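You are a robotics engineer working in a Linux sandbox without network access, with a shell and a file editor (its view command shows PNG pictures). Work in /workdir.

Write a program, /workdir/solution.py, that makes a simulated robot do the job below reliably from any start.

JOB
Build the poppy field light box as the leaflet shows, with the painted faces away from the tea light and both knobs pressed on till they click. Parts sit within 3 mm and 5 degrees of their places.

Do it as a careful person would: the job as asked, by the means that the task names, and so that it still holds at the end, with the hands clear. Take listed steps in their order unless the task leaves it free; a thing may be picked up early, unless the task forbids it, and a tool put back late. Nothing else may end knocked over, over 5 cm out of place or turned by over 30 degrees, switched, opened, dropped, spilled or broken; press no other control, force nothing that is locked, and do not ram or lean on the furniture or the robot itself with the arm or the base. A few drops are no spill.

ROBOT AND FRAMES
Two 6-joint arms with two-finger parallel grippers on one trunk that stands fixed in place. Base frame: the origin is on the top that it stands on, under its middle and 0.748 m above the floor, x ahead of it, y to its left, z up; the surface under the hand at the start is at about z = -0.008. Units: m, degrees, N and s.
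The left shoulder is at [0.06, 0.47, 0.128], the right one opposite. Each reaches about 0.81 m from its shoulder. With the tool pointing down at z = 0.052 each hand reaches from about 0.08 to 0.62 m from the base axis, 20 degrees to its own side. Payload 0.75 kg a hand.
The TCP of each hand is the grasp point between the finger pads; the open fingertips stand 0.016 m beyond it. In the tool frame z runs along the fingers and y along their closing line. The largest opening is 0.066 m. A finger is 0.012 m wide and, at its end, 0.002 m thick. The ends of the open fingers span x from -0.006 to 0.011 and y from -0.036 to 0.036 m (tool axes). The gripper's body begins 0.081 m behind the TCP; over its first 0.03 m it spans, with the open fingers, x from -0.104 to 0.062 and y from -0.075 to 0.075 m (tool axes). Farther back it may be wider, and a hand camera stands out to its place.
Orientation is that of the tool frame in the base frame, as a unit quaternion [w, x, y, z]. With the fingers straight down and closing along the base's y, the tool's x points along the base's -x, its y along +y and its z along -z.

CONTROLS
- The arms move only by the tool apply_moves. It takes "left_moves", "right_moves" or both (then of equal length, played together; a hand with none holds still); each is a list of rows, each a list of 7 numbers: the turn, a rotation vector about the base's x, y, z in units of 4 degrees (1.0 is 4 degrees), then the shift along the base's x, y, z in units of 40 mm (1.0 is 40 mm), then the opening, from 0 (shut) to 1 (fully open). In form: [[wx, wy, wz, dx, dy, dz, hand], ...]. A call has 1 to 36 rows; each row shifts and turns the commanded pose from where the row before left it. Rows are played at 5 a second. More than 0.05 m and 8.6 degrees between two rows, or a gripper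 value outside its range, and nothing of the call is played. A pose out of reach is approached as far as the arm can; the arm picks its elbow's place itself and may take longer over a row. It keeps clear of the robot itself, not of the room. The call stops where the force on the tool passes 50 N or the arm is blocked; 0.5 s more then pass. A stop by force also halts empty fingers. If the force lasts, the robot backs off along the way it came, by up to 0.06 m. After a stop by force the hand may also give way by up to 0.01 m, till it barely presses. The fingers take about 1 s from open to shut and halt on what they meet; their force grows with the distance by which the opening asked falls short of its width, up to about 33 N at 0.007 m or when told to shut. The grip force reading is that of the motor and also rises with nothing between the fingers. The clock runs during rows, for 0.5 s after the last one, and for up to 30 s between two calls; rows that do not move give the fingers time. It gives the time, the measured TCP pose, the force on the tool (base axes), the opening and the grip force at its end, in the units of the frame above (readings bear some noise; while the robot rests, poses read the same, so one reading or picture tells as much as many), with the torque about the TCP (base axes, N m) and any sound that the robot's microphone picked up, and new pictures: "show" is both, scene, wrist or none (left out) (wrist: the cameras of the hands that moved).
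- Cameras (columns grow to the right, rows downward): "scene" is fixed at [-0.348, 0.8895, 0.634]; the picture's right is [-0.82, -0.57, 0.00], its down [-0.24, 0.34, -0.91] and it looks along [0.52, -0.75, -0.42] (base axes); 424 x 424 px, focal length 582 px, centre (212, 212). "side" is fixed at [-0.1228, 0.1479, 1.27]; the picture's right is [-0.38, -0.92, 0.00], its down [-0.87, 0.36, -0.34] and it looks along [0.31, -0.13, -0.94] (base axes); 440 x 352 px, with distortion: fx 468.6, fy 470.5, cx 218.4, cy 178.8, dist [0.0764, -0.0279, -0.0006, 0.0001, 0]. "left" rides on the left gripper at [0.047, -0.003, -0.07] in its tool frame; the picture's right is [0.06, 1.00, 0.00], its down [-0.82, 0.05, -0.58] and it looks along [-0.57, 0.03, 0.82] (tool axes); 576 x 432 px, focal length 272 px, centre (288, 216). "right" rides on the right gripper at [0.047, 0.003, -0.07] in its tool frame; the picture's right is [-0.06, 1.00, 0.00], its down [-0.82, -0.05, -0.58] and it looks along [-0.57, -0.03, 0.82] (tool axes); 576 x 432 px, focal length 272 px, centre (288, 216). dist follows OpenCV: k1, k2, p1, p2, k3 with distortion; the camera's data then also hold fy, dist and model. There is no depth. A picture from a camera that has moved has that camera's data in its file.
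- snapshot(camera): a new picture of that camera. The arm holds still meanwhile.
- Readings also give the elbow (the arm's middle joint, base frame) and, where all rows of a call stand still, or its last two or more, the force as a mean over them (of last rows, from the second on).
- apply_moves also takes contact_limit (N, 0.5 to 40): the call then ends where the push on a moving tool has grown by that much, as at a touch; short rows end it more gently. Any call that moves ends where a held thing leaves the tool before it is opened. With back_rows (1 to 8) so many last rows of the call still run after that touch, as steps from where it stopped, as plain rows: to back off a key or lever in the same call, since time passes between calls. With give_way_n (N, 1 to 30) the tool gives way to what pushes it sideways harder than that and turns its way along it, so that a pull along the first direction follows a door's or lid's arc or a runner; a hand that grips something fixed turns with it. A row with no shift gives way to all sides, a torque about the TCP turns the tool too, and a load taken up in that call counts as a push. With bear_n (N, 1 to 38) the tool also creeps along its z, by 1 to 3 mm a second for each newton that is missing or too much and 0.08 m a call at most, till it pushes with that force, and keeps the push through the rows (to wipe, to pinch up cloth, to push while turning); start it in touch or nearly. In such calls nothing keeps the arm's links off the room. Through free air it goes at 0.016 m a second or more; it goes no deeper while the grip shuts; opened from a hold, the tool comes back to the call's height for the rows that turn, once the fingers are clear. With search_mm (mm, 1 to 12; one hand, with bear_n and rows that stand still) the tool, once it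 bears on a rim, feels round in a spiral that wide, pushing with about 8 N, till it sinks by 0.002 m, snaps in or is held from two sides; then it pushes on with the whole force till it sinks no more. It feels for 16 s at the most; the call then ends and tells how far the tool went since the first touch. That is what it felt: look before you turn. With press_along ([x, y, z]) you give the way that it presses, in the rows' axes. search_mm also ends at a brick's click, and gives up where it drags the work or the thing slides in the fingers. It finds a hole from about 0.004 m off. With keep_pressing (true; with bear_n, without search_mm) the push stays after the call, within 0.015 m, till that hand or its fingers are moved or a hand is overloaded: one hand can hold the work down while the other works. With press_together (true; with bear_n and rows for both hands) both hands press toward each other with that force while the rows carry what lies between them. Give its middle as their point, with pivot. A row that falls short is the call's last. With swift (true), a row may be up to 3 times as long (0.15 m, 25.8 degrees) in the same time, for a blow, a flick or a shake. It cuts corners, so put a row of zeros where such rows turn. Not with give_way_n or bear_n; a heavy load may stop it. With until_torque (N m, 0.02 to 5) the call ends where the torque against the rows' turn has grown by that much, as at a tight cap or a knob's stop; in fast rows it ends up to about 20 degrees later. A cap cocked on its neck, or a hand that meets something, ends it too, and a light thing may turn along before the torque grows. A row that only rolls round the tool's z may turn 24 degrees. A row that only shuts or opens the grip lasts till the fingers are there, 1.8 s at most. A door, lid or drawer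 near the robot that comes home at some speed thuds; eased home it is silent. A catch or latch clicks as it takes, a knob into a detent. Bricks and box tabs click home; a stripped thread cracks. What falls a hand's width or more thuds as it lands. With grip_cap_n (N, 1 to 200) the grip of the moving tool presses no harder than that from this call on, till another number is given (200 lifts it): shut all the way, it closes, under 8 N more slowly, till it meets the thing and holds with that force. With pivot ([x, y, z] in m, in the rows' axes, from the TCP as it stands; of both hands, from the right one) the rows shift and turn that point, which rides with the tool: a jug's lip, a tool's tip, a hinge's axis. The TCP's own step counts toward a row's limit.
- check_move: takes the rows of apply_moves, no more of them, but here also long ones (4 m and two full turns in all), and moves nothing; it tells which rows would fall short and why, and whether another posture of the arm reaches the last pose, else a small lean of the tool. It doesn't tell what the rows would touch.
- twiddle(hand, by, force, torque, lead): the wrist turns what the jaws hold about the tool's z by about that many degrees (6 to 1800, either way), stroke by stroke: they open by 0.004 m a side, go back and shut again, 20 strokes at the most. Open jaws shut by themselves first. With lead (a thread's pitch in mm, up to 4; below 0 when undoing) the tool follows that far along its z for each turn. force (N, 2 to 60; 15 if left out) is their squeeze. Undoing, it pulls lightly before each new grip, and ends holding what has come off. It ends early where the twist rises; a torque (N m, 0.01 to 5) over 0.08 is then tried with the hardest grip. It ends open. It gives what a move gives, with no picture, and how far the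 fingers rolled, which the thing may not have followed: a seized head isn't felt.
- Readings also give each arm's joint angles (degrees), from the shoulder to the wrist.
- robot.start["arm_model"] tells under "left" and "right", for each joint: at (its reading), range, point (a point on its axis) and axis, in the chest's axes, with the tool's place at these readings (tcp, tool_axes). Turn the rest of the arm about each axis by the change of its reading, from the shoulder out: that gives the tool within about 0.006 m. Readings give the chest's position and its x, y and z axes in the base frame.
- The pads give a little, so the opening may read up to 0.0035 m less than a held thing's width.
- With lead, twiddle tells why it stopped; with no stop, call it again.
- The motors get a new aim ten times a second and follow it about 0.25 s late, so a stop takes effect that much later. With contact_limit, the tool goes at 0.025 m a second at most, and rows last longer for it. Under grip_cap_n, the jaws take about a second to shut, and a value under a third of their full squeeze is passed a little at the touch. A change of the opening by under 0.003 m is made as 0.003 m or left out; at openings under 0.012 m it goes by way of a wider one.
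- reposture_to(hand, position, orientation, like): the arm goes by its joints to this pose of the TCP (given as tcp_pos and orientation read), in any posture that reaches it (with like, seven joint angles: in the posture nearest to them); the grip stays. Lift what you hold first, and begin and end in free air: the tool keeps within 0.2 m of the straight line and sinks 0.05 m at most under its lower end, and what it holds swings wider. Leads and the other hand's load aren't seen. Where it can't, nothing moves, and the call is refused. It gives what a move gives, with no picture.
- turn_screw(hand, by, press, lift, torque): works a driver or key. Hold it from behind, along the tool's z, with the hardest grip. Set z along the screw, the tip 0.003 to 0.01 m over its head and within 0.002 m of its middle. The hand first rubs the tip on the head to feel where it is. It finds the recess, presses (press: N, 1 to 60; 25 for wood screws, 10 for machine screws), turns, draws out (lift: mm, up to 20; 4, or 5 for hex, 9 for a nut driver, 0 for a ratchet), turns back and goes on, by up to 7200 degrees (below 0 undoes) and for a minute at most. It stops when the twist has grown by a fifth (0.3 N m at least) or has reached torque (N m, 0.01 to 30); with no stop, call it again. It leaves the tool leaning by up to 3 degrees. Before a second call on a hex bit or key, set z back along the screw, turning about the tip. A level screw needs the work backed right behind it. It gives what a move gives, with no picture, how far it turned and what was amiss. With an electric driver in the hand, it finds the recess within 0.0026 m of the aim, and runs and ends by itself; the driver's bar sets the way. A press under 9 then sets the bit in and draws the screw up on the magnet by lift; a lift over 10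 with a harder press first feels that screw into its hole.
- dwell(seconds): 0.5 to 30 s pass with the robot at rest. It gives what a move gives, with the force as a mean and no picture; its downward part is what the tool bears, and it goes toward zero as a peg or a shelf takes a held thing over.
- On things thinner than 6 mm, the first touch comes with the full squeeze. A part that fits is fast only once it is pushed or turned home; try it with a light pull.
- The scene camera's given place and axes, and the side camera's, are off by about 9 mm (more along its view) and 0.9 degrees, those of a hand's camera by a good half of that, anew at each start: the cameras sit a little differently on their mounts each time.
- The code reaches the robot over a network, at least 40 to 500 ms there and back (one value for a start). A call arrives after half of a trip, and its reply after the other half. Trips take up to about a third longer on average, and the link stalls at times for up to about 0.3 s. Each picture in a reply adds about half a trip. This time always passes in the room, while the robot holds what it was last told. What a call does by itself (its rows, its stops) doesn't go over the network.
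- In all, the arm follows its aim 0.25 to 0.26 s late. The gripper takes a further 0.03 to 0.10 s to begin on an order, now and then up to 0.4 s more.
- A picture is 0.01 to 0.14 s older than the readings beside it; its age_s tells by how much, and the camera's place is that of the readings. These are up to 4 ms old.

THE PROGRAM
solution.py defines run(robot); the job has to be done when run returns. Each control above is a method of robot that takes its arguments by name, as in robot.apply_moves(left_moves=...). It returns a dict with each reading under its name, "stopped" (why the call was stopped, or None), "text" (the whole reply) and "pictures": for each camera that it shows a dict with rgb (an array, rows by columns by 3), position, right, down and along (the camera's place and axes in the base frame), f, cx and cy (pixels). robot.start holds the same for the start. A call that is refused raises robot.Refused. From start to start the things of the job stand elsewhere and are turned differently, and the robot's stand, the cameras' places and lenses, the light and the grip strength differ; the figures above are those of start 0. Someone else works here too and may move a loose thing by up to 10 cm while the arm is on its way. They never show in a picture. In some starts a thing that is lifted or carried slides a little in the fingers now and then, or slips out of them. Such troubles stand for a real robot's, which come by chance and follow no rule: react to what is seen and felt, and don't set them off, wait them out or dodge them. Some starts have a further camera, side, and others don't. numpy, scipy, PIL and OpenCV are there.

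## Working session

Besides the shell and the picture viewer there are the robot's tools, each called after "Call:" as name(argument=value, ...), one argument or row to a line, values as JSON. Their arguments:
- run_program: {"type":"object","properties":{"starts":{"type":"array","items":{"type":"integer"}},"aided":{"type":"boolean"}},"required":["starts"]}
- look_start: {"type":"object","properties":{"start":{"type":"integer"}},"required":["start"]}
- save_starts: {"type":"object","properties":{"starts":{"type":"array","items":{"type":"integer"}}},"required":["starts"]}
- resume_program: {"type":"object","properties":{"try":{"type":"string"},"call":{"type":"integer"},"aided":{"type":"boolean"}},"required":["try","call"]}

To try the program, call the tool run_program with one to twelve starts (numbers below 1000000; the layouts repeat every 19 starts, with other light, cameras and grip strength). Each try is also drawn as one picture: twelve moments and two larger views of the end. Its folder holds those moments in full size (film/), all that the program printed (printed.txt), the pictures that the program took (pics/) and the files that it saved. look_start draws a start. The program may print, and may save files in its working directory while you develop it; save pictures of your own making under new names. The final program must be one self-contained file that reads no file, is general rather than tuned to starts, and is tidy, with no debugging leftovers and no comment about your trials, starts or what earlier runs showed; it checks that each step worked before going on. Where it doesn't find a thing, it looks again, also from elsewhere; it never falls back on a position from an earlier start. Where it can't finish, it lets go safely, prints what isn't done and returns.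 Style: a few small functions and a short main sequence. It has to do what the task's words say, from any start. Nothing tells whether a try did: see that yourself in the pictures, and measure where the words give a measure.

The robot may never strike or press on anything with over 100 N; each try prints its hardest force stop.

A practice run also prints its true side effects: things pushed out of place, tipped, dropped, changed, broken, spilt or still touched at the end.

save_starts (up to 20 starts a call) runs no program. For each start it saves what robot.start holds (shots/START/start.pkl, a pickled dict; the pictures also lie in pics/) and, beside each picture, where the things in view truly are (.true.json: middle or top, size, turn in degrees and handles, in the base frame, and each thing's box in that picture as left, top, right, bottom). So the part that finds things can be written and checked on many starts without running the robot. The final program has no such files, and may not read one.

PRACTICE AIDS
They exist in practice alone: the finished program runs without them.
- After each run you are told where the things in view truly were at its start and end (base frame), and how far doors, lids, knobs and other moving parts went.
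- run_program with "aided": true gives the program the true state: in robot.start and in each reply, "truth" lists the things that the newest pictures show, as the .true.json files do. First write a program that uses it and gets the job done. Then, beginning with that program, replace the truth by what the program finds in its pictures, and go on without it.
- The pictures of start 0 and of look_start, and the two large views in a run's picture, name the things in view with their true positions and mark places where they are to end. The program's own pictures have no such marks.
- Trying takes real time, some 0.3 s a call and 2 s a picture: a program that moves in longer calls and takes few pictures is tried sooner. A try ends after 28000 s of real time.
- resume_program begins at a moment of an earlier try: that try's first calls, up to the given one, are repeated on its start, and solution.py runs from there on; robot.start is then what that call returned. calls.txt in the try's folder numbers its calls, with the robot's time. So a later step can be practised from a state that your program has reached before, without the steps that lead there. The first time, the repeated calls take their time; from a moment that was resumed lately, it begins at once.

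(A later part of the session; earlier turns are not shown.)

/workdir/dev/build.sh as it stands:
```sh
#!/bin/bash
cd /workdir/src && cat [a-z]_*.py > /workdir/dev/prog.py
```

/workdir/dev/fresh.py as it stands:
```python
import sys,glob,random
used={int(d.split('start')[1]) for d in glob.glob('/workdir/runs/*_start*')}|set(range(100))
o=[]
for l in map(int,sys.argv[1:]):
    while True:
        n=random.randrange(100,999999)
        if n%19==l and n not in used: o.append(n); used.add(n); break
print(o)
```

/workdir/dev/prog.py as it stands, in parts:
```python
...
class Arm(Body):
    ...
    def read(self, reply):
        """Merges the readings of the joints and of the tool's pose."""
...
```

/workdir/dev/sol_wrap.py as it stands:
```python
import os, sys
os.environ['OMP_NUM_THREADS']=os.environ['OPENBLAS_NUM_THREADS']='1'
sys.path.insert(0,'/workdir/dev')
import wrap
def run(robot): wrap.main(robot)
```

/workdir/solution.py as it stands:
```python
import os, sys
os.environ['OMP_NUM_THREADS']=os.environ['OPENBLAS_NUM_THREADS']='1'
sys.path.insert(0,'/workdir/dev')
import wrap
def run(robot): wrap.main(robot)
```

```bash
cd /workdir/runs; sed -n 301,436p 051_start309191/dev.txt | grep -v "  ev\|settle" | cut -c1-100 | head -75
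```

```text
PLAN c184 green panel left tilt 0/0 base [  0. -65.   8.]
  travel c185 right [ 25.  -5.  85.   0. 100.  -0.] err [ 0.1  0.   0.1  0.   0.1 -0.5]
  travel c186 left [ 50.  -1. 105.  -3.  72. -44.] err [-0.   0.2 -0.2 -0.1  0.2  0.1]
 squeeze c190 0 -> 2.9 F 32.8
  travel c193 left [ 77.  12.  70.  -2.  95. -88.] err [ 0.   0.  -0.1  0.2  0.1  0.3]
  travel c195 right [ 95.  -3. 125. -53.  30.  63.] err [-0.1 -0.2  0.6  0.6 -0.5 -0.6]
 measure c196 in base [  1.7 -65.2 156.6] in tool [ -0.   -0.  100.3]
 BIAS panel 0 -0.7 0.8 -0.4
 lower c196 z156.8 err [ 1.7 -0.2 -0.2] [-0.1  0.   0.5]
 lower c197 z29.7 err [ 0.1 -1.9 -0.1] [-0.2  0.1 -0.3]
 measure c199 in base [ -0.9 -64.8  24.8] in tool [ -1.    2.1 105.1]
 BIAS panel 1 -1.3 -1.7 0.6
 lower c202 z27.7 err [ 0.1 -0.1 -0.5] [-0.  -0.1 -0.2]
 lower c204 z19.5 err [-1.   1.5  0.6] [ 0.5 -0.1  0. ]
 NUDGE 2 True
 lower c207 z19.5 err [-4.8  1.5 -0.2] [0.3 0.2 0.5]
 NUDGE 3 False
 RETRY
 lower c208 z29.7 err [-0.8 -1.1 -0.5] [-1.2  0.1  0.2]
  MOVED c209 yellow wheat p [-2.  0.  0.] at [174.  29.  50.] yaw -166.0 tilt 0
 measure c210 in base [  2.6 -63.8  29.5] in tool [ -7.    2.1 104.7]
 BIAS panel 1 -1.7 -1.6 0.8
 lower c212 z27.7 err [ 0.4 -0.3  0.2] [-0.2 -0.1  0.1]
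 lower c214 z19.5 err [-0.1  0.8 -1.2] [0.3 0.3 0.2]
 NUDGE 2 True
 lower c215 z19.5 err [-2.  -0.5 -0.6] [-0.2  0.1  0.1]
 lower c216 z14.5 err [-0.9 -0.6 -1.3] [0.  0.  0.2]
 lower c217 z8.3 err [0.5 0.4 1.4] [ 0.3 -0.  -0. ]
  MOVED c218 grooved base [-3.  1.  0.] at [179.   6.  55.] yaw -166.0 tilt 0
  MOVED c218 red poppy pane [-2.  1.  0.] at [168.  50.  50.] yaw -166.0 tilt 0
  MOVED c218 purple hill pa [-3.  1.  0.] at [177.  11.  50.] yaw -166.0 tilt 0
  MOVED c218 blue sky panel [-3.  1.  0.] at [183. -12.  50.] yaw -166.0 tilt 4
  MOVED c218 electric tea l [-2.  1.  0.] at [192. -47.  18.] yaw 123.0 tilt 0
 measure c218 in base [  1.5 -62.9   9.5] in tool [ -9.5   2.  104.7]
 BIAS panel 0 -1.6 -1.8 0.8
 OFFSET c218 green panel aside 2.9 above 3.4
 RETRY
 lower c220 z29.7 err [-0.2 -1.  -0. ] [-0.1  0.2 -0.1]
  MOVED c221 yellow wheat p [-2.  1.  0.] at [172.  30.  50.] yaw -166.0 tilt 0
 measure c222 in base [ -2.1 -63.6  30.2] in tool [ -9.4   1.8 104.4]
 BIAS panel 1 -1.8 -1.7 0.2
 lower c223 z27.7 err [0.4 0.4 0.4] [ 0.1 -0.2 -0. ]
 lower c225 z19.5 err [-2.   0.1  1.2] [0.3 0.1 0.2]
 NUDGE 2 True
 lower c228 z19.5 err [-5.4  2.2 -0.1] [0.5 0.3 0.4]
 NUDGE 3 False
 RETRY
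  TROUBLE 229 the green panel does not go in
 squeeze c230 0 -> 2.9 F 33.1
PLAN c231 green panel left tilt 3/0 base [  0. -65.   8.]
  travel c232 left [ 80.  12.  70.  -8.  95. -86.] err [ 0.1  0.1 -0.  -0.  -0.1 -0. ]
  travel c234 right [  51.   35.   69.   44.   85. -110.] err [-0.   0.  -0.2 -0.1  0.2  0.6]
 measure c235 in base [  4.5 -64.1 156.8] in tool [-13.9   0.4 103.4]
 BIAS panel 0 -1.2 -0.2 0.5
 lower c236 z156.8 err [0.5 0.6 0.2] [ 0.1  0.1 -0. ]
 lower c237 z29.7 err [ 1.1 -0.4  0.2] [-0.  -0.2 -0.1]
 measure c239 in base [ -1.3 -64.4  29.7] in tool [-13.8   1.6 103.7]
 BIAS panel 1 -0.7 -1.6 0.7
 lower c241 z27.7 err [-0.1 -0.4  0.4] [-0.   0.  -0.2]
 lower c243 z19.5 err [-0.5 -0.4 -1.3] [0.1 0.  0.4]
 NUDGE 2 True
 lower c246 z19.5 err [-0.2  1.5  0.1] [0.1 0.2 0.3]
 NUDGE 3 True
 lower c249 z14.5 err [1.5 3.2 5.4] [ 1.1 -0.  -0.3]
 NUDGE 3 False
 RETRY
 lower c251 z29.7 err [-0.2  1.3  0.2] [ 0.2 -0.1  0.4]
  MOVED c252 grooved base [-3.  0.  0.] at [176.   6.  55.] yaw -165.0 tilt 0
  MOVED c252 red poppy pane [-5. -1.  0.] at [163.  49.  50.] yaw -165.0 tilt 0
  MOVED c252 yellow wheat p [-3.  0.  0.] at [169.  30.  50.] yaw -165.0 tilt 0
  MOVED c252 purple hill pa [-3.  0.  0.] at [174.  11.  50.] yaw -165.0 tilt 0
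  MOVED c252 blue sky panel [-3.  0.  0.] at [180. -12.  50.] yaw -165.0 tilt 4
  MOVED c252 electric tea l [-3.  1.  0.] at [189. -46.  18.] yaw 124.0 tilt 0
 measure c253 in base [ -4.3 -63.6  30.3] in tool [-14.5  -0.1 103.3]
 BIAS panel 1 -1.5 0.2 -0.0
```

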